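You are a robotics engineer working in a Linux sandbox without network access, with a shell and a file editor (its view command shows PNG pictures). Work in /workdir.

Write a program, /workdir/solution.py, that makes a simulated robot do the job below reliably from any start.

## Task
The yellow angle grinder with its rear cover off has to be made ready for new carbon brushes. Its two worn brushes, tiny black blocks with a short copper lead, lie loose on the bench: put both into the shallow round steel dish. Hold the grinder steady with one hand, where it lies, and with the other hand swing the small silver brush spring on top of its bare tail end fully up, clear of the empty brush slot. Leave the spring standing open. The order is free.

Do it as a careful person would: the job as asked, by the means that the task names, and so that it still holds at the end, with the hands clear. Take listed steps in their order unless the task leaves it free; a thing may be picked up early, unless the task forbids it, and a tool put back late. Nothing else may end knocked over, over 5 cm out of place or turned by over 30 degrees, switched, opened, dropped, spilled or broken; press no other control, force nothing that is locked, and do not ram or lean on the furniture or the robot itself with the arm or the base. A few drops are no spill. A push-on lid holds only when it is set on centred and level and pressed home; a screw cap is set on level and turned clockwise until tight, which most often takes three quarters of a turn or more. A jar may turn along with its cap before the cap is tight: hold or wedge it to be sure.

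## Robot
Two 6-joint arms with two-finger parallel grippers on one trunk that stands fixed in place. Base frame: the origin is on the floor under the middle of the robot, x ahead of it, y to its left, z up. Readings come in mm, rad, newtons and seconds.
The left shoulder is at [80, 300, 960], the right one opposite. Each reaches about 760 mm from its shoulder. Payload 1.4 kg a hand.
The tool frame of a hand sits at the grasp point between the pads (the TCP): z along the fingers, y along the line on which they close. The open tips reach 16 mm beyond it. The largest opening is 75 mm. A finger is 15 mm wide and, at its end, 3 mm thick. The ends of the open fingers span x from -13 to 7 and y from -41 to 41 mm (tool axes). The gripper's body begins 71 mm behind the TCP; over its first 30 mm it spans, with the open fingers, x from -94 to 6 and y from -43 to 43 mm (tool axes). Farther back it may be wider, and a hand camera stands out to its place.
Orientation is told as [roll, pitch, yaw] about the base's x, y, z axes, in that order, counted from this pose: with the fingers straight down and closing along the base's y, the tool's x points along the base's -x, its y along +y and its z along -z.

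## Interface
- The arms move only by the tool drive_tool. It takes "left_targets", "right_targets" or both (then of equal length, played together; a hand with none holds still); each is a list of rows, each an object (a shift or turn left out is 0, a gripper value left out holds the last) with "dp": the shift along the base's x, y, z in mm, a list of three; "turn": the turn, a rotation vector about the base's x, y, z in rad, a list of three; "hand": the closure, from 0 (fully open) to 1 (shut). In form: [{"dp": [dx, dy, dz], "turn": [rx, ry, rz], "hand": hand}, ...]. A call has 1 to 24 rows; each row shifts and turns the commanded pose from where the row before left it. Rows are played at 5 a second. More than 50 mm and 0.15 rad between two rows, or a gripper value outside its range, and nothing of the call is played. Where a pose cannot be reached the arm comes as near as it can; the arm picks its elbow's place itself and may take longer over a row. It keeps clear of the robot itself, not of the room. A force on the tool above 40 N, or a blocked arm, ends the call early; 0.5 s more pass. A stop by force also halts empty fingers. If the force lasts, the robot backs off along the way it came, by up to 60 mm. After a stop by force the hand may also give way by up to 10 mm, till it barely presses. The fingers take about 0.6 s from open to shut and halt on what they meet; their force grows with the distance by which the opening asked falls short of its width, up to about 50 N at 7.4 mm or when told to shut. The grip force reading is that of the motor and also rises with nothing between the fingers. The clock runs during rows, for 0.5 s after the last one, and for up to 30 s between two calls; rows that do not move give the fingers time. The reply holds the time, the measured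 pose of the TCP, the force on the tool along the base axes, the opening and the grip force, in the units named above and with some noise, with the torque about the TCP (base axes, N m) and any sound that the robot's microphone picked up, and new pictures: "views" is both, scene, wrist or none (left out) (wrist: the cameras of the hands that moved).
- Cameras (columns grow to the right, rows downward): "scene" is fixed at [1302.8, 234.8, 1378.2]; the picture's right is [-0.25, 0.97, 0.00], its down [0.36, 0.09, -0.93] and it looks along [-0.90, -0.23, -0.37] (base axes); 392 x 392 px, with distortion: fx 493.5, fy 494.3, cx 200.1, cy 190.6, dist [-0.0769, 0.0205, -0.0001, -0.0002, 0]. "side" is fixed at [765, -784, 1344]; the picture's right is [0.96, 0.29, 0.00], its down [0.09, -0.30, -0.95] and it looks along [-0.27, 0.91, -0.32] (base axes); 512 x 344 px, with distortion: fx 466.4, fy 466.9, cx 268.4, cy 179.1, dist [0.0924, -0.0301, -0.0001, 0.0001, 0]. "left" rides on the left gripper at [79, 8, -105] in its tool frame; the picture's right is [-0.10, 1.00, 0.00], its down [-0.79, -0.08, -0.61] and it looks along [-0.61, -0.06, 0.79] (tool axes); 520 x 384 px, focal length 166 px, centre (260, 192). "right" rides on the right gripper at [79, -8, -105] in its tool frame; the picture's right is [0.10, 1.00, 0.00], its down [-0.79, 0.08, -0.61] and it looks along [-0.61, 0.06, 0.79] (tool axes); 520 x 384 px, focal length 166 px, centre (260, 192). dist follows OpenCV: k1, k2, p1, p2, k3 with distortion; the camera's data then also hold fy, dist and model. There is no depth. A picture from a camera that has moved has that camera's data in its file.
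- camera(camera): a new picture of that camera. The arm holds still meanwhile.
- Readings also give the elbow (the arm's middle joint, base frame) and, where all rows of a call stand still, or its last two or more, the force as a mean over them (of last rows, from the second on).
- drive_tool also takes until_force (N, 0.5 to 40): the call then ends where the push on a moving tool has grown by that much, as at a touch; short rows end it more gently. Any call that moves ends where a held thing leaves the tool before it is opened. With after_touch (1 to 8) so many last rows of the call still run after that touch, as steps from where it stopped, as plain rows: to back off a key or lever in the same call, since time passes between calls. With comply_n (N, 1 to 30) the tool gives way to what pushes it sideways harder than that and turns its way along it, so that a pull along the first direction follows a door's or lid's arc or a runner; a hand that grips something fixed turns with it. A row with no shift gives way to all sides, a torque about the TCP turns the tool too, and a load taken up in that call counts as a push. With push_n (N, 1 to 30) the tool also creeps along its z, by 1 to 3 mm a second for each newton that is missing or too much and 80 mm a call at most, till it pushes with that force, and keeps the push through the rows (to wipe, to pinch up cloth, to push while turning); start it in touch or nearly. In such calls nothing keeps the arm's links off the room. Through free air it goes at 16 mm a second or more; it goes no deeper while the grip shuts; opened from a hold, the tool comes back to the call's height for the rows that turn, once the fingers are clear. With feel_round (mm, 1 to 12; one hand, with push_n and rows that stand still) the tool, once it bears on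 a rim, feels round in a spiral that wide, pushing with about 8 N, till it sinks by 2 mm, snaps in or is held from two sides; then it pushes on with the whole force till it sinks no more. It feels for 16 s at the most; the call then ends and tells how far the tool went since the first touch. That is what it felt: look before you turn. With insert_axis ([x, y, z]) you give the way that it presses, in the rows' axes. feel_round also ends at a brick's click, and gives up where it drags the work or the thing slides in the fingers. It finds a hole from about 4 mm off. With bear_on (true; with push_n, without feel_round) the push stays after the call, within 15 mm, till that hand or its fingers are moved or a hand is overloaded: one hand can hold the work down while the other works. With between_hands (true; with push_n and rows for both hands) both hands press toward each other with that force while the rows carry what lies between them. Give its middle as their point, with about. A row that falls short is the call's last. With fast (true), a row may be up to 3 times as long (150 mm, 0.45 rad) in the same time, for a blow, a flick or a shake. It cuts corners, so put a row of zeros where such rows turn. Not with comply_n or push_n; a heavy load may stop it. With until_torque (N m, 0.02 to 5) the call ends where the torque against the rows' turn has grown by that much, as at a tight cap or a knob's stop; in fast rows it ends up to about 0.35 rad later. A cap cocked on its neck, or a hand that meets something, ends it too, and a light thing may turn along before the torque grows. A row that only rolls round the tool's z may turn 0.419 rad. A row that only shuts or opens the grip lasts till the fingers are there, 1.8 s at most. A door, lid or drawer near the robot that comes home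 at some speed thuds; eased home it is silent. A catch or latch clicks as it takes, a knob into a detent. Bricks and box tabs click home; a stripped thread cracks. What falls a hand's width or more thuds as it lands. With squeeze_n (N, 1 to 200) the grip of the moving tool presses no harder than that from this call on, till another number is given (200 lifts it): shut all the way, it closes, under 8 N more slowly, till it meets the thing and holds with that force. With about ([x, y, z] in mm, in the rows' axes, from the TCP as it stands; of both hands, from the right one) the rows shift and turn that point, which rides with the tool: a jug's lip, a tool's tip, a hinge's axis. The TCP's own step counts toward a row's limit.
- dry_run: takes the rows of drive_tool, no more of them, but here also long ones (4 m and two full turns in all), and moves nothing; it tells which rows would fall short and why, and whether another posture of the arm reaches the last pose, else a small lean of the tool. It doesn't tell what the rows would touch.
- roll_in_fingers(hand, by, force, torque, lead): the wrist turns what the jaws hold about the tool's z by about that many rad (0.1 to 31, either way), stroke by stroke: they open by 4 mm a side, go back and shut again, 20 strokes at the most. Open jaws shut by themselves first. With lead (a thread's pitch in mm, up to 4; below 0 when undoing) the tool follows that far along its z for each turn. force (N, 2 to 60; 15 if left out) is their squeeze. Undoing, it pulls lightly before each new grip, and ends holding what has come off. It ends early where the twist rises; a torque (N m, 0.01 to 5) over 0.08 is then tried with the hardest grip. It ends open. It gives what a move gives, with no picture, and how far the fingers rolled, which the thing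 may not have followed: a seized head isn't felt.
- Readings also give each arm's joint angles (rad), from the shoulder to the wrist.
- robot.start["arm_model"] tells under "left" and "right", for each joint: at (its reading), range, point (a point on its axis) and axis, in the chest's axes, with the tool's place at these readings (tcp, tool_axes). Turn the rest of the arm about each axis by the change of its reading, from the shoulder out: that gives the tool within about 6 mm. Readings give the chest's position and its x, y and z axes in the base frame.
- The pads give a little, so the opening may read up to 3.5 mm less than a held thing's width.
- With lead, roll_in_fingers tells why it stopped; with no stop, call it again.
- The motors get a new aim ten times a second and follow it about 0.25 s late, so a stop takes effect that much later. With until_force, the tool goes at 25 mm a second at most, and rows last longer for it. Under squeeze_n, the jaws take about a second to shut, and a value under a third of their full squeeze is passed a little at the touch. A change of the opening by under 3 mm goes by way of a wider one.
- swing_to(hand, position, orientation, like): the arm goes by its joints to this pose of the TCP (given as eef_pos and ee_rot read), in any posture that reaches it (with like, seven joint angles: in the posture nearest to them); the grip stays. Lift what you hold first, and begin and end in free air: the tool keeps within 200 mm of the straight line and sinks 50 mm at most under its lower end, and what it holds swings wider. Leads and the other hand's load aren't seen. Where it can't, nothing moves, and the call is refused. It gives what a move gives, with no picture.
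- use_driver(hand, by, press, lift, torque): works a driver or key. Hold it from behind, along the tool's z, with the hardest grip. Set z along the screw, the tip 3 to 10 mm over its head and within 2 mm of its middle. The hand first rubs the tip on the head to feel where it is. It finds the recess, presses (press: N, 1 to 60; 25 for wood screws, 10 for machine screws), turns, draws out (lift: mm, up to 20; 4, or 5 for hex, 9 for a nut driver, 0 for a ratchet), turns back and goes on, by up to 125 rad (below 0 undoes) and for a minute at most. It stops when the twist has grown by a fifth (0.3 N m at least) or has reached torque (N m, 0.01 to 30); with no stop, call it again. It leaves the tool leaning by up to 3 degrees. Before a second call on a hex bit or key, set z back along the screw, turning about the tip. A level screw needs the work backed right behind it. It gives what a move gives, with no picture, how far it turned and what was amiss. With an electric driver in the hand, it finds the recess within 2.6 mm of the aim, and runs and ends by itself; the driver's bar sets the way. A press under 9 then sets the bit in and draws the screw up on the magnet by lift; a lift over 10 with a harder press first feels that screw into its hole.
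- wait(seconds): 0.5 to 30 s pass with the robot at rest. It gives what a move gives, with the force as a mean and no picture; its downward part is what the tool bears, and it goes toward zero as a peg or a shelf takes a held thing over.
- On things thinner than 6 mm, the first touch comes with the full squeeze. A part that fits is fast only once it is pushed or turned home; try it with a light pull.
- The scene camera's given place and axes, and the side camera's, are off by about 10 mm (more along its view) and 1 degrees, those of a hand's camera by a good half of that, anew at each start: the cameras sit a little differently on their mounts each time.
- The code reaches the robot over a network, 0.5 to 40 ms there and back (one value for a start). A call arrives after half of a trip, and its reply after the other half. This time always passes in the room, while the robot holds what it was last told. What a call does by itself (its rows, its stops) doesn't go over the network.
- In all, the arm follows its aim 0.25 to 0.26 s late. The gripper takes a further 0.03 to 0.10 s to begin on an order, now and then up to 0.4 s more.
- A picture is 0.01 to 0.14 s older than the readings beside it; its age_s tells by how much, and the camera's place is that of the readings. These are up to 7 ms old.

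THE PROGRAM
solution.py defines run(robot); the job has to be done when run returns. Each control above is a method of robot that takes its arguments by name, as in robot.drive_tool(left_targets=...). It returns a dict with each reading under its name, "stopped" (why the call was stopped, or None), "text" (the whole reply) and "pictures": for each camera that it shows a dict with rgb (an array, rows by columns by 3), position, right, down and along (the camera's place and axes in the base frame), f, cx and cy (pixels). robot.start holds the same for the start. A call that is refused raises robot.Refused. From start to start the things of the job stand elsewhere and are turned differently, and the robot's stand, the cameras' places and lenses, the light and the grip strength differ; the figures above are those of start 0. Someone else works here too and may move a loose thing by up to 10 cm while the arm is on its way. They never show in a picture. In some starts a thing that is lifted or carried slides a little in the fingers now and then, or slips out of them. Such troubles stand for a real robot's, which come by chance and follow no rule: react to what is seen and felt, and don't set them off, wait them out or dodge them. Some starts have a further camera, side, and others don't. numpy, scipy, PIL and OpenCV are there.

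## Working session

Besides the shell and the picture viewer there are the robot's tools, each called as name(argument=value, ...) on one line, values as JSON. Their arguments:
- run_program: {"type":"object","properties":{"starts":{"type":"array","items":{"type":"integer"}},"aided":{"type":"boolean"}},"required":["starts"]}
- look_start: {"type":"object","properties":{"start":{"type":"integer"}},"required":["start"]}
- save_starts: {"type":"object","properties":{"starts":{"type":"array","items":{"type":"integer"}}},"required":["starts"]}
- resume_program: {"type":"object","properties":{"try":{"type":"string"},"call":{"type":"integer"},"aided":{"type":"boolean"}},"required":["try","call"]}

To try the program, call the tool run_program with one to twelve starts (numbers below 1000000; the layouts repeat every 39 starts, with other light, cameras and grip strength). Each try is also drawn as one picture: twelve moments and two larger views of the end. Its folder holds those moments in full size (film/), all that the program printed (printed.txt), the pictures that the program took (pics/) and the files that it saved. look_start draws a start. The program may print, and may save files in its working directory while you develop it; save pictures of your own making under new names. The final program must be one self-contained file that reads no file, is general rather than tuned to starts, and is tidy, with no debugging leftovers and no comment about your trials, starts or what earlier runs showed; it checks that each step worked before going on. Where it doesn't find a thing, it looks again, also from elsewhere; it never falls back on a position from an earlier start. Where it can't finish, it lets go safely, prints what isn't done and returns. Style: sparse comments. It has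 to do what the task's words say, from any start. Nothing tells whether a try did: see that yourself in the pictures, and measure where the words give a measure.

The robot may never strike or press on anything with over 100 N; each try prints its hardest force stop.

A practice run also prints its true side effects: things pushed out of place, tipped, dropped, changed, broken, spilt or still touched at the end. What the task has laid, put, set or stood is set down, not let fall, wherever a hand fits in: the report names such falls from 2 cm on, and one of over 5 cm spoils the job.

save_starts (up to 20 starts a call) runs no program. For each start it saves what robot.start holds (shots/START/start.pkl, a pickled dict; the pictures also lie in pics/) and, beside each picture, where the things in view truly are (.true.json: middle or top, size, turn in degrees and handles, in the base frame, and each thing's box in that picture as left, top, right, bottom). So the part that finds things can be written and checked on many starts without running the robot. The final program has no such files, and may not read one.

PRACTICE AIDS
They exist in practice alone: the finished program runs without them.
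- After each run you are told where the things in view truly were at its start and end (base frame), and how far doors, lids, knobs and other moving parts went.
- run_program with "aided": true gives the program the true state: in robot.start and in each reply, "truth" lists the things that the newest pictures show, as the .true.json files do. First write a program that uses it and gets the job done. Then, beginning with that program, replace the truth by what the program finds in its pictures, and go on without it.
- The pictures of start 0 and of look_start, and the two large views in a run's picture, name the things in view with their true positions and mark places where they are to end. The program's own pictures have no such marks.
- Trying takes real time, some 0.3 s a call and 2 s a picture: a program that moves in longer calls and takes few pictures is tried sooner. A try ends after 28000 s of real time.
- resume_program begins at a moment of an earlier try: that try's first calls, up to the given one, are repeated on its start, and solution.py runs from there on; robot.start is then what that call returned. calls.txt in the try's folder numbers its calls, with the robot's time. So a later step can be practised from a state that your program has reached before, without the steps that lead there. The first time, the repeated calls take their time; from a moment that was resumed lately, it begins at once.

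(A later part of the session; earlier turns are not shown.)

```bash
cd /workdir && wc -l src/*.py && cat src/f_brush.py
```

```text
  504 src/a_core.py
  100 src/b_room.py
  241 src/c_find.py
  195 src/d_rig.py
   51 src/e_map.py
  325 src/f_brush.py
  179 src/g_spring.py
   21 src/h_run.py
 1616 total
# --------------------------------------------------------------- the brushes

def evolve(rng, cost, plans, steps):
    """The cheapest plan that is bred from these over some generations, and its cost."""
    for k in range(9):
        costs = cost(plans)
        best = plans[np.argsort(costs)[:max(80 - 10 * k, 10)]]
        children = best[np.arange(1200) % len(best)] + rng.normal(size=(1200, len(steps))) * steps * 0.75 ** k
        plans = np.vstack([best, children])
    return best[:1], costs.min()


def hover_point(target, rotation):
    return target - 45 * rotation[..., 2] + 4 * UP


def pinch_risk(brush, position, rotation, opening):
    """Roughly the chance that a pinch fails, for many tool poses and openings."""
    def in_tool(points):
        x, y, z = np.moveaxis((points - position[:, None]) @ rotation, -1, 0)
        slanted = np.interp(z, [-20, 0, 13, TIP_END], [33, 13, 7, TIP_HALF_WIDTH])
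        return np.min([TIP_END - z, 6.7 - x, 0.9 * (x + slanted)], 0), np.abs(y), z

    half, tilt = opening[:, None] / 2, np.abs(rotation[:, 2, 1:2])
    # The terminal or the block has to lie well between the pads; a tilted hand gets at nothing that is low.
    depth, aside, _ = in_tool(brush.grips)
    low = np.interp(brush.grips[:, 2] - brush.floor, [2.5, 9], [1.6, 0.05])
    risk = (0.11 * np.logaddexp(0, 2 - depth) + 0.003 * aside ** 2 + low * tilt ** 2).min(1)

    depth, aside, z = in_tool(brush.points)
    struck = (np.min([aside - half, half + 4 - aside, depth], 0) / 4 + 0.75).clip(0, 1)
    risk += 0.035 * (struck ** 2 * (TIP_END + 1 - z).clip(0, 6)).max(1)
    # A finger that closes onto a far end of the brush first tips it over.
    risk += 0.001 * ((depth / 5 + 1).clip(0, 1) * (aside - 5).clip(0) ** 2).max(1)

    depth, aside, _ = in_tool(brush.others[::2])
    risk += 0.25 * np.log1p(((np.minimum(depth, half + 4 - aside) / 2 + 0.75).clip(0, 1).sum(1) / 15) ** 2)

    corners = np.abs(rotation[:, 2, 0]) * TIP_HALF_WIDTH + tilt[:, 0] * (opening / 2 + FINGERTIP_THICKNESS)
    lowest = position[:, 2] + rotation[:, 2, 2] * (TIP_END - 0.5) - corners - brush.floor
    return risk + 0.02 * np.logaddexp(0, -lowest) ** 3


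def plan_pinch(rig, arm, brush):
    """The cost of the best pinch; where its pinch point goes, the tool's axes, and the opening to approach with."""
    def unpack(plans):
        return plans[:, :3], attitude(*plans[:, 3:6].T), plans[:, 6].clip(*PINCH_OPENINGS)

    def cost(plans):
        target, rotation, opening = unpack(plans)
        position = target - rotation @ PINCH_POINT
        hover = hover_point(position, rotation)
        strain = np.maximum(*(rig.strain(arm, p, rotation, PINCH_OPENINGS[1], 18, 16) for p in (position, hover)))
        hidden = ~rig.room.in_sight(brush.terminal, hover + rotation @ arm.lens()[0])
        return pinch_risk(brush, position, rotation, opening) + 0.1 * strain + 0.3 * hidden

    count, rng = 100000, rig.rng
    plans = np.c_[brush.grips[rng.integers(0, 2, count)] + rng.normal(0, 2, (count, 3)),
                  rig.angles(arm, brush.terminal, count), rng.uniform(*PINCH_OPENINGS, count)]
    target, rotation, _ = unpack(plans)
    position = target - rotation @ PINCH_POINT
    spheres = hand_spheres(arm, 0)[FINGER_SPHERES:]
    gap = (position[:, 2:] + rotation[:, 2] @ spheres[:, :3].T - spheres[:, 3]).min(1) - brush.floor
    leeway = np.minimum(arm.inverse(position, rotation)[1], gap / 200).clip(max=0.05)
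    best, least = evolve(rng, cost, plans[np.argsort(-leeway, kind="stable")[:6000]], [1.5, 1.5, 1.5, 0.12, 0.08, 0.15, 2.5])
    target, rotation, opening = (part[0] for part in unpack(best))
    position = target - rotation @ PINCH_POINT  #dbg
    print("pinch cost %.2f lean %.2f tilt %.2f open %.0f bend %.2f" % (least, best[0, 4], rotation[2, 1], opening, arm.inverse(position, rotation)[0][2]),  #dbg
          "gap %.1f" % np.minimum(*rig.clearances(arm, position, rotation, 15))[FINGER_SPHERES:].min(), (brush.terminal - target) @ rotation, "others", len(brush.others))  #dbg
    return least, (target, rotation, opening)


def plan_drag(rig, arm, brush, opening):
    """The cost of the best drag and its opening; the tool's pose over the brush, the fingertip in the tool, the stroke."""
    middle = np.r_[(brush.grips[1] + brush.points.mean(0))[:2] / 2, brush.floor]
    corners = grid([-94, 6], np.array([-1, 1]) * max(opening / 2 + 28, 43), [-68])

    def unpack(plans):
        rotation, beyond = attitude(*plans[:, :3].T), plans[:, 3:]
        outward = unit(rotation[:, :, 2] * [1, 1, 0])
        tip = np.sign(rotation[:, 2, 1:2]) * [0, -opening / 2 - FINGERTIP_THICKNESS, 0] + TIP_END * UP
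        height = brush.points[:, 2].max() - brush.floor + 3
        position = middle + beyond * outward + height * UP - np.einsum("nij,nj->ni", rotation, tip)
        return position, rotation, tip, -DRAG_STROKE * outward

    def cost(plans):
        position, rotation, _, stroke = unpack(plans)
        strain = np.maximum(*(rig.strain(arm, p, rotation, opening, 18, 16) for p in (position, position + stroke)))
        crowded = (1 - rig.room.gaps(middle + 8 * UP + stroke[:, None] * np.c_[[0.4, 0.6, 0.8, 1]]).min(1) / 25).clip(0)
        grounded = (1 - (position[:, 2] + (rotation[:, 2] @ corners.T).min(1) - brush.floor) / 14).clip(0)
        return (strain + 1.5 * crowded ** 2 + 4 * grounded ** 2 + (plans[:, 3] / 17 - 1) ** 2
                + rotation[:, 2, 0] ** 2 + 2 * (plans[:, 1] - 0.75) ** 2)

    plans = np.c_[rig.angles(arm, middle, 8000), rig.rng.uniform(3, 17, 8000)]
    best, least = evolve(rig.rng, cost, plans, [0.12, 0.08, 0.15, 2])
    position, rotation, tip, stroke = (part[0] for part in unpack(best))  #dbg
    print("drag %d cost %.2f reach %.0f" % (opening, least, arm.reach(middle)), (best[0] - [arm.azimuth(middle), 0, 0, 0]).round(2).tolist(), "bend %.2f" % arm.inverse(position, rotation)[0][2],  #dbg
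          "gap %.1f" % np.minimum(*rig.clearances(arm, position, rotation, opening))[FINGER_SPHERES:].min())  #dbg
    return least, opening, *(part[0] for part in unpack(best))


def drag_brush(rig, arm, brush):
    """Lay a finger over a brush that cannot be pinched where it is and draw it nearer; return where it should be."""
    plans = [plan_drag(rig, arm, brush, opening) for opening in (0, 60)]
    cost, opening, position, rotation, tip, stroke = min(plans, key=lambda plan: plan[0])
    if cost > BARRED:
        return None
    if not rig.travel(arm, arm.raised(arm.inverse(position, rotation)[0], 0.04), opening=opening):
        return brush.terminal
    rig.glide(arm, position + 5 * UP, rotation, step=3)
    rig.settle(arm, position + rotation @ tip + 3 * UP, tip, 2.5)
    print("over", arm.pose()[0] - position, end=" ")  #dbg
    # Pressed on by the wrist alone, the fingertip does not slide outward.
    bow = DRAG_BOW * arm.signs[3] * np.eye(6)[3]
    rig.sweep(arm, *(arm.inverse(position + share * stroke, rotation)[0] + bow for share in np.linspace(0, 1, 7)), step=4)
    print("drag", arm.locate(tip) - position - rotation @ tip, arm.force, np.degrees(arm.aim - arm.q))  #dbg
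    rig.sweep(arm, arm.raised(arm.q, 0.06), step=10)
    return brush.terminal + 0.5 * stroke


def pick_brush(rig, arm, brush, planned, rotation, opening):
    """Pinch the brush and lift it; return the pose of the pinch, or None if nothing is held."""
    back, offset = -rotation[:, 2], rotation @ PINCH_POINT
    hover = hover_point(planned, rotation)
    # A stretched arm jitters when it is corrected, so it advances in strokes that never turn back.
    stretched = back[2] < 0.54

    def advance(point, tolerance, onward=stretched):
        if not rig.glide(arm, point - offset, rotation, step=3, onward=onward):
            return np.inf
        return rig.settle(arm, point, PINCH_POINT, tolerance)

    if not rig.travel(arm, arm.inverse(hover - offset, rotation)[0], opening=opening):
        return None
    shift, clarity = brush.sight(rig.look(arm))
    print("sight", shift, "%.2f" % clarity, end=" ")  #dbg
    target, held = planned + shift * (clarity > 0.7), False
    if advance(target + 28 * back, 5, False) < 8:
        if clarity < 0.7:
            shift, clarity = brush.sight(rig.look(arm))
            print(shift, "%.2f" % clarity, end=" ")  #dbg
            target = planned + shift
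        if clarity > 0.7 and advance(target + 12 * back, 4 if stretched else 1.5) < 5:
            shift, clarity = brush.sight(rig.look(arm))
            print(shift, "%.2f" % clarity, (arm.locate(PINCH_POINT) - target - 12 * back) @ rotation, end=" ")  #dbg
            if clarity > 0.7:
                target += 0.7 * (planned + shift - target)
            if advance(target, 2 if stretched else 1.2) < 2.7:
                print((arm.locate(PINCH_POINT) - target) @ rotation, end=" ")  #dbg
                for squeeze in (5, 15):
                    rig.drive(arm, [], opening=0, rest=6, squeeze_n=squeeze)
                print("shut", arm.opening, end=" ")  #dbg
                held = holds_brush(arm)
                if not held:
                    rig.drive(arm, [], opening=opening, rest=4)
    rig.glide(arm, target + 20 * back + 22 * UP - offset, rotation, step=5)
    print("lifted", arm.opening)  #dbg
    return (target, rotation) if held and holds_brush(arm) else None


def holds_brush(arm):
    return arm.gripping and 1.2 < arm.opening < RELEASE_OPENING + 3


def plan_release(rig, arm, taken):
    """A place just over the dish's floor, apart from the taken ones, and tool axes that reach it."""
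    room, count = rig.room, 60000
    radius, bearing, extra = rig.rng.uniform([0, 0, -25], [40, 2 * np.pi, 25], (count, 3)).T
    target = np.r_[room.dish[:2], room.bench] + radius[:, None] * heading(bearing) + np.outer(RELEASE_HEIGHT + extra.clip(0), UP)
    rotation = attitude(*rig.angles(arm, room.dish, count).T)
    cost = rig.strain(arm, target - rotation @ PINCH_POINT, rotation, RELEASE_OPENING, 0, 10)
    cost += 0.2 * (radius / 36) ** 2 + (extra.clip(0) / 12) ** 2 + 0.03 * np.linalg.norm(rotation - arm.pose()[1], axis=(1, 2)) ** 2
    for offset in taken:
        cost += (1 - np.linalg.norm((target - room.dish - offset)[:, :2], axis=1) / 35).clip(0) ** 2 * 3
    if cost.min() > BARRED:
        raise Failure("the dish is out of reach")
    k = cost.argmin()
    position = target - rotation @ PINCH_POINT  #dbg
    print("release cost %.2f lean %.2f tilt %.2f bend %.2f" % (cost[k], np.arccos(-rotation[k, 2, 2]), rotation[k, 2, 1], arm.inverse(position[k], rotation[k])[0][2]),  #dbg
          "gap %.1f" % rig.clearances(arm, position[k], rotation[k], RELEASE_OPENING)[0].min(), target[k] - room.dish+[0,0,room.dish[2]-room.bench])  #dbg
    return target[k], rotation[k]


def track_dish(room, views, doubt, reach=130):
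    """Follow the dish if it shows farther from its place than these pictures can err; return whether it shows."""
    dish, fit = find_dish(views, Area(room.dish - reach, room.dish + reach, 2), room.bench)
    print("dish", dish - room.dish if fit > 0.3 else "", "%.2f" % fit, end=" ")  #dbg
    if fit > 0.35 and np.hypot(*(dish - room.dish)[:2]) > doubt:
        room.dish = dish
    return fit > 0.3


def inspect_dish(rig, arm):
    room = rig.room
    for distances, extent, reach in (((120, 300), 60, 130), ((200, 380), 120, 200), ((200, 380), 120, 400)):
        views = rig.inspect(arm, np.r_[room.dish[:2], room.bench + DISH_FLOOR], 3, distances, extent, steepness=0.8)
        if len(views) > 1 and track_dish(room, views, 3, reach):
            return views
    raise Failure("the dish is not to be seen")


def set_down(rig, arm, target, rotation):
    """Lower the pinched brush from above onto the target and let go of it."""
    position = target - rotation @ PINCH_POINT
    above = arm.raised(arm.inverse(position, rotation)[0], 0.1)
    rig.glide(arm, position + 8 * UP, rotation)
    rig.glide(arm, position, rotation, step=4)
    rig.settle(arm, target, PINCH_POINT, 2.5)
    print("down", arm.locate(PINCH_POINT) - target, arm.opening)  #dbg
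    rig.drive(arm, [], opening=max(RELEASE_OPENING, arm.opening + 5), rest=4)
    rig.glide(arm, position + 15 * UP, rotation, step=5, opening=RELEASE_OPENING + 9)
    rig.sweep(arm, above, step=10)


def carry_to_dish(rig, arm, taken):
    """Set the pinched brush down in the dish; return False if it is lost on the way."""
    room = rig.room
    for doubt in (8, 12, 16, 20):
        dish = room.dish
        target, rotation = plan_release(rig, arm, taken)
        arrived = rig.travel(arm, arm.raised(arm.inverse(target - rotation @ PINCH_POINT, rotation)[0], 0.1))
        if not holds_brush(arm):
            return False
        if arrived and track_dish(room, [rig.look(arm)], doubt) and room.dish is dish:
            set_down(rig, arm, target, rotation)
            taken.append(target - dish)
            return True
        inspect_dish(rig, arm)
    raise Failure("the hand does not get over the dish")


class Search:
    """Leads to brushes on the bench: spots to look at closely, and regions to look over for such spots."""

    def __init__(self, rig):
        self.rig, self.leads, self.refuted, self.looks = rig, [], [], 0
        (x0, y0), (x1, y1) = WORKSPACE
        for arm, corners in ((rig.right, ((x0, y0), (x1, 100))), (rig.left, ((x0, -100), (x1, y1)))):
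            self.add_spots([view for view in rig.survey.views if view.arm is arm], Area(*corners, 1.25))
        for place in grid(np.arange(x0 + 120, x1 - 100, 170), np.arange(y0 + 120, y1, 170), [rig.room.bench]):
            if rig.room.on_bench(place):
                self.leads.append((0.2 - np.linalg.norm(place - rig.room.dish) / 8000, place, True))

    def add_spots(self, views, area):
        room = self.rig.room
        for score, terminal in find_brushes(views, area, room.bench, 10):
            score *= 1 if room.on_bench(terminal) else 0.4
            score *= 1 if room.gaps(np.r_[terminal[:2], room.bench + 12][None])[0] > 4 else 0.6
            score *= 0.5 ** sum(np.linalg.norm(terminal - places, axis=1).min() < 15 for places in self.refuted)
            known = [k for k, (_, place, wide) in enumerate(self.leads) if not wide and np.linalg.norm(terminal - place) < 15]
            if known:
                score = max(score, self.leads.pop(known[0])[0])
            if score > 0.15 and np.hypot(*(terminal - room.dish)[:2]) > DISH_RADIUS - 10:
                self.leads.append((score, terminal, False))

    def follow(self, place, wide):
        """Look here before anywhere else."""
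        self.leads.append((1, np.r_[place[:2], self.rig.room.bench], wide))

    def next_brush(self):
        """The arm to use, and the brush."""
        rig, room = self.rig, self.rig.room
        while self.leads and self.looks < 40:
            self.looks += 1
            self.leads.sort(key=lambda lead: lead[0])
            promise, place, wide = self.leads.pop()
            arm = rig.take_arm(lambda a: max(a.reach(place), a.reach(room.dish) - 45))
            views = rig.inspect(arm, place, *((4, (150, 320), 100, 0.8) if wide else (3, (80, 260), 30)))
            print("\nlead %.2f" % promise, place.round(), wide, arm.name, len(views), end=" ")  #dbg
            if len(views) < 2:
                continue
            track_dish(room, views, 18)
            if wide:
                self.add_spots(views, Area(place - 170, place + 170, 1))
                continue
            brush = Brush(views, place, room.bench)
            if brush.brass > 0.16 and 0.08 < brush.likeness < 0.34:
                views += rig.inspect(arm, brush.terminal, 2, (80, 260), 30)
                brush = Brush(views, place, room.bench)
            print("close %.2f" % brush.likeness, brush.terminal - place, "wu"[brush.form[1][2] > 3], np.degrees(brush.pose[3:]).round())  #dbg
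            KEEP(views, place, brush.likeness, brush.terminal)  #dbg
            if brush.likeness > 0.22:
                if np.hypot(*(brush.terminal - place)[:2]) > 12:
                    self.leads.append((promise / 2, place, False))
                return arm, brush
            self.refuted.append((place, brush.terminal))
            if promise == 1 or promise > 0.27 and brush.brass < 0.2:
                self.leads.append((0.26, place, True))
        raise Failure("no further brush is to be seen")


def stow_brushes(rig):
    search, taken, carried, stowed, drags = Search(rig), [], 0, 0, 0
    for _ in range(18):
        arm, brush = search.next_brush()
        cost, plan = plan_pinch(rig, arm, brush)
        if cost > 0.25 + 0.05 * drags:
            place = drag_brush(rig, arm, brush)
            if place is not None:
                drags += 1
                search.follow(place, False)
                continue
        if cost > 1:
            continue
        pinch = pick_brush(rig, arm, brush, *plan)
        if pinch is None:
            search.follow(brush.terminal, False)
            continue
        carried += 1
        try:
            carry_to_dish(rig, arm, taken)
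        finally:
            if holds_brush(arm) and rig.travel(arm, arm.raised(arm.inverse(pinch[0] - pinch[1] @ PINCH_POINT, pinch[1])[0], 0.1)):
                set_down(rig, arm, *pinch)
        last = arm.locate(PINCH_POINT)
        for _ in range(2):
            count = count_terminals(inspect_dish(rig, arm), rig.room.dish, rig.room.bench)
            if count > stowed:
                break
        else:
            search.follow(last, True)
        stowed = min(count, carried)
        if stowed >= 2:
            return
    raise Failure("a brush cannot be picked up")
```

```bash
cd /workdir && cat src/d_rig.py src/h_run.py && cat dev/x_drag.py && cat dev/build.py
```

```text
# ------------------------------------------------------------ moving the arms

class Rig:
    """Moves the arms in the calibrated frame and takes their pictures."""

    EASE = np.array([1, 0.2, 1, 1.5, 1, 0]) ** 2
    TRAIL = np.radians([[-0.2, -0.65, -0.45, -0.15, -0.4, -0.3], [0.15, 0.7, 0, 0.45, 0.25, 0.3]])
    SLACK = np.radians([0.15, 0, 0.05, 0.15, 0.15, 0])

    def __init__(self, robot):
        self.robot = robot
        self.arms = self.right, self.left = Arm(robot.start, "right"), Arm(robot.start, "left")
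        self.survey = Survey(self.arms)
        self.reply, self.room = robot.start, None
        self.rng = np.random.default_rng(0)

    def other(self, arm):
        return self.left if arm is self.right else self.right

    def take_arm(self, cost):
        """The arm with the least cost, once the other one is out of its way."""
        arm = min(self.arms, key=cost)
        self.park(self.other(arm))
        return arm

    def park(self, arm):
        for _ in range(3):
            if np.array_equal(arm.aim, arm.home) or self.travel(arm, arm.home):
                return
        raise Failure("the %s arm is blocked" % arm.name)

    def drive(self, arm, aims, opening=None, rest=1, **options):
        """Play a path of motor angles; return whether it ran to its end."""
        poses = [arm.forward(q)[:2] for q in [arm.aim, *aims]]
        rows = [{"dp": (b[0] - a[0]).tolist(), "turn": turn_vector(b[1] @ a[1].T).tolist()}
                for a, b in zip(poses, poses[1:])]
        rows += [{"dp": [0, 0, 0]} for _ in range(rest)]
        if opening is not None:
            rows[0]["hand"] = float(np.clip(1 - opening / MAX_OPENING, 0, 1))
            arm.gripping = opening == 0
        for k in range(0, len(rows), 24):
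            self.reply = self.robot.drive_tool(**{arm.name + "_targets": rows[k:k + 24]}, **options)
            self.right.read(self.reply)
            self.left.read(self.reply)
            if self.reply["stopped"] or "out of reach" in self.reply["text"]:
                arm.aim = arm.q.copy()
                return False
        if len(aims):
            arm.aim = np.array(aims[-1])
        return True

    def sweep(self, arm, *stations, step=35.0, **options):
        """Go through these motor angles along straight lines in joint space, in rows of at most that step."""
        aims = [arm.aim]
        for q in stations:
            for n in range(1, 400):
                leg = np.linspace(aims[-1], q, n + 1)
                poses = [arm.forward(a)[:2] for a in leg]
                if all(np.linalg.norm(b[0] - a[0]) < step and np.linalg.norm(turn_vector(b[1] @ a[1].T)) < 0.13
                       for a, b in zip(poses, poses[1:])):
                    break
            aims.extend(leg[1:])
        return self.drive(arm, aims[1:], **options)

    def clearances(self, arm, position, rotation, opening, allowance=0):
        """For each tool pose and each sphere of the hand and forearm, its gap to the things and to the bench.

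        The fingers may come closer by the allowance to what the relief shows, which may be their own target.
        """
        def spheres(of, at, axes, width):
            hand = hand_spheres(of, width)
            wrist = at + axes @ of.wrist_in_tool
            forearm = wrist[..., None, :] + np.c_[[50, 110]] * unit(of.points[1] + 60 * UP - wrist)[..., None, :]
            centres = at[..., None, :] + hand[:, :3] @ np.swapaxes(axes, -1, -2)
            return np.concatenate([centres, forearm], -2), np.r_[hand[:, 3], 36, 36]

        centres, radii = spheres(arm, position, rotation, opening)
        partner = self.other(arm)
        gaps = self.room.gaps(centres, allowance * np.interp(np.arange(len(radii)), [20, FINGER_SPHERES], [1, 0]))
        for centre, radius in zip(*spheres(partner, *partner.pose(), partner.opening)):
            if radius > 8:
                gaps = np.minimum(gaps, np.linalg.norm(centres - centre, axis=-1) - radius - 5)
        return gaps - radii, centres[..., 2] - self.room.bench - radii

    def clearance(self, arm, position, rotation, opening=MAX_OPENING):
        return np.minimum(*self.clearances(arm, position, rotation, opening)).min(-1)

    def travel(self, arm, q, opening=None):
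        """Go to these motor angles, up and over whatever is in the way."""
        def gap(a, b):
            poses = [arm.pose(x) for x in np.linspace(a, b, 2 + int(np.abs(a - b).max() / 0.04))]
            return self.clearance(arm, *map(np.array, zip(*poses)), max(arm.opening, opening or 0)).min()

        def lowest(a, b):
            for angle in np.arange(0, 0.6, 0.02):
                if gap(arm.raised(a, angle), arm.raised(b, angle)) > TRAVEL_GAP:
                    return arm.raised(a, angle), arm.raised(b, angle)
            raise Failure("there is no free way for the %s arm" % arm.name)

        start, end = lowest(lowest(arm.aim, arm.aim)[0], lowest(q, q)[0])
        return ((np.array_equal(start, arm.aim) or self.sweep(arm, start, step=16, rest=0))
                and self.sweep(arm, end, opening=opening, rest=2 * np.array_equal(end, q))
                and (np.array_equal(end, q) or self.sweep(arm, q, step=12, rest=2)))

    def glide(self, arm, position, rotation, step=8.0, onward=False, **options):
        """Go to a nearby pose along a straight line, leading each joint by what its friction takes.

        Onward from another glide, the joints that keep their direction keep the lead that they have shown to need.
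        """
        start, axes = arm.pose()
        shares = np.linspace(0, 1, 2 + int(np.linalg.norm(position - start) / step))[1:]
        swing = turn_vector(rotation @ axes.T)
        aims, margins = zip(*(arm.inverse(start + s * (position - start), turn(s * swing) @ axes) for s in shares))
        change = aims[-1] - arm.q
        way = np.sign(change) * (np.abs(change) > np.radians(0.2))
        keep = (way == 0) | onward & (way == arm.way)
        lead = np.where(keep, arm.aim - arm.q, np.where(way > 0, self.TRAIL[1], self.TRAIL[0]))
        arm.way = np.where(way == 0, arm.way, way)
        return min(margins) > -0.03 and self.sweep(arm, *(aims + lead), **{"rest": 2, **options})

    def nudge(self, arm, shift, point, **options):
        """Shift a point of the tool a little, sparing the joints that stick most."""
        position, rotation, points, axes = arm.forward(arm.true_angles(arm.q))
        jacobian = np.cross(axes, position + rotation @ point - points).T
        change = 0.7 * self.EASE * (jacobian.T @ np.linalg.solve(jacobian * self.EASE @ jacobian.T + 300 * np.eye(3), shift))
        way = np.sign(change) * (np.abs(change) > np.radians(0.08))
        slack = np.clip(self.SLACK - way * (arm.aim - arm.q), 0, np.radians(0.3))
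        return self.sweep(arm, arm.aim + change + way * slack, step=6, **options)

    def settle(self, arm, target, point, tolerance=1.0):
        """Bring a point of the tool onto a nearby target; return how far off it stays."""
        sizes = [np.inf] * 4
        for _ in range(20):
            error = target - arm.locate(point)
            sizes.append(np.linalg.norm(error))
            stuck = min(sizes[-4:]) > max(4, sizes[-5] - 1)
            if sizes[-1] < tolerance * max(1, len(sizes) / 12) or stuck or not self.nudge(arm, error * min(1, 8 / sizes[-1]), point):
                break
        return np.linalg.norm(target - arm.locate(point))

    def look(self, arm):
        view = View(arm, self.robot.camera(camera=arm.name)["pictures"][arm.name])
        self.survey.add(view)
        return view

    def angles(self, arm, point, count):
        """A wide choice of the tool's azimuth, lean and roll for work at this point."""
        return self.rng.uniform([-1.1, 0, -2.2], [1.1, 1.5, 2.2], (count, 3)) + [arm.azimuth(point), 0, 0]

    def strain(self, arm, position, rotation, opening, allowance, comfort):
        """A cost that grows near the arm's limits and near obstacles."""
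        q, margin = arm.inverse(position, rotation)
        cost, k = BARRED * (2 - 10 * margin), margin > -0.05
        things, bench = self.clearances(arm, position[k], rotation[k], opening, allowance)
        gap = np.minimum(things.min(1), bench[:, FINGER_SPHERES:].min(1))
        beyond = np.maximum(-10 * margin[k], -gap / 20)
        cost[k] = (1.5 * (0.9 - q[k, 2]).clip(0) ** 2 + 0.3 * (1 - margin[k] / 0.1).clip(0)
                   + 2 * (1 - gap / comfort).clip(0) ** 2 + BARRED * (beyond > 0) * (1 + beyond))
        return cost

    def vantage(self, arm, target, directions, distances, extent, steepness, bias):
        """Motor angles for a close, open view of the target from a direction unlike the given ones."""
        n, rng = 12000, self.rng
        elevation = np.arcsin(rng.uniform(np.sin(steepness), 1, n))[:, None]
        direction = heading(rng.uniform(-np.pi, np.pi, n)) * np.cos(elevation) + UP * np.sin(elevation)
        distance = rng.uniform(*distances, n)
        rotation = attitude(*self.angles(arm, target, n).T)
        place, lens = arm.lens()
        position = target + direction * distance[:, None] - rotation @ place
        q, margin = arm.inverse(position, rotation)
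        local = -np.einsum("ni,nij->nj", direction, rotation @ lens)
        depth = np.maximum(local[:, 2], 0.01)
        pixels = local[:, :2] / depth[:, None] * arm.focal + arm.centre
        room_in_picture = ndimage.distance_transform_edt(np.pad(arm.free_mask(arm.opening), 1))
        room_in_picture = ndimage.map_coordinates(room_in_picture, pixels.T[::-1] + 1, order=0)
        good = np.nonzero((margin > 0.04) & (room_in_picture > extent * arm.focal / distance / depth ** 1.5))[0]
        good = good[self.clearance(arm, position[good], rotation[good], arm.opening) > 24]
        good = good[self.room.in_sight(target, target + direction[good])]
        if not len(good):
            return None, None
        novelty = np.min([np.linalg.norm(direction - d, axis=1) for d in directions] + [np.full(n, 0.65)], 0)
        cost = np.log(distance * depth ** 0.5) - 2.5 * novelty + 0.08 * np.abs(q - arm.q).max(1) - direction @ bias
        best = good[cost[good].argmin()]
        return arm.inverse(position[best], rotation[best])[0], direction[best]

    def inspect(self, arm, target, count, distances, extent, steepness=0.6, bias=(0, 0, 0)):
        """Take pictures of the target from several sides."""
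        views, directions = [], []
        for _ in range(count):
            q, direction = self.vantage(arm, target, directions, distances, extent, steepness, bias)
            if q is not None and self.travel(arm, q):
                views.append(self.look(arm))
                directions.append(direction)
        self.survey.solve()
        return views
# ------------------------------------------------------------------- the job

def withdraw(rig):
    for arm in rig.arms:
        rig.park(arm)


def run(robot):
    rig = Rig(robot)
    MARK("start", rig)  #dbg
    for step, undone in ((map_room, "the brushes and the spring are untouched"),
                         (stow_brushes, "the brushes are not both in the dish"),
                         (open_spring, "the spring does not stand fully open"),
                         (withdraw, "the hands are not both back at rest")):
        try:
            step(rig)
        except (Failure, robot.Refused) as reason:
            print("Not done: %s (%s)." % (undone, reason))
            if rig.room is None:
                return
        MARK(step.__name__)  #dbg
def run(robot):
    rec = _Rec(robot)
    rig = _resume(RUN, CALL, rec); arm = rig.right
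    place = np.array(PLACE, float)
    if DISH: rig.room.dish = np.array(DISH, float)
    try:
        for k in range(N + 1):
            views = rig.inspect(arm, place, 3, (80, 260), 30)
            brush = Brush(views, place, rig.room.bench)
            print("close %.2f" % brush.likeness, brush.terminal, brush.terminal - place, np.degrees(brush.pose[3:]).round(), arm.reach(brush.terminal))
            KEEP(views, place, brush.likeness, brush.terminal)
            if brush.likeness < 0.2 or k == N or plan_pinch(rig, arm, brush)[0] < 0.25: break
            place = drag_brush(rig, arm, brush)
    finally:
        _finish(rec)
import sys,glob,re
src='\n\n'.join(open(f).read().rstrip('\n')+'\n' for f in sorted(glob.glob('/workdir/src/*.py')))
if sys.argv[1]=='final': src=''.join(l for l in src.splitlines(True) if not l.rstrip().endswith('#dbg'))
else: src+=open('/workdir/dev/hooks.py').read()
if len(sys.argv)>2: src+=open(sys.argv[2]).read()
compile(src,'s','exec');open('/workdir/solution.py','w').write(src);print(src.count('\n'),'lines')
```

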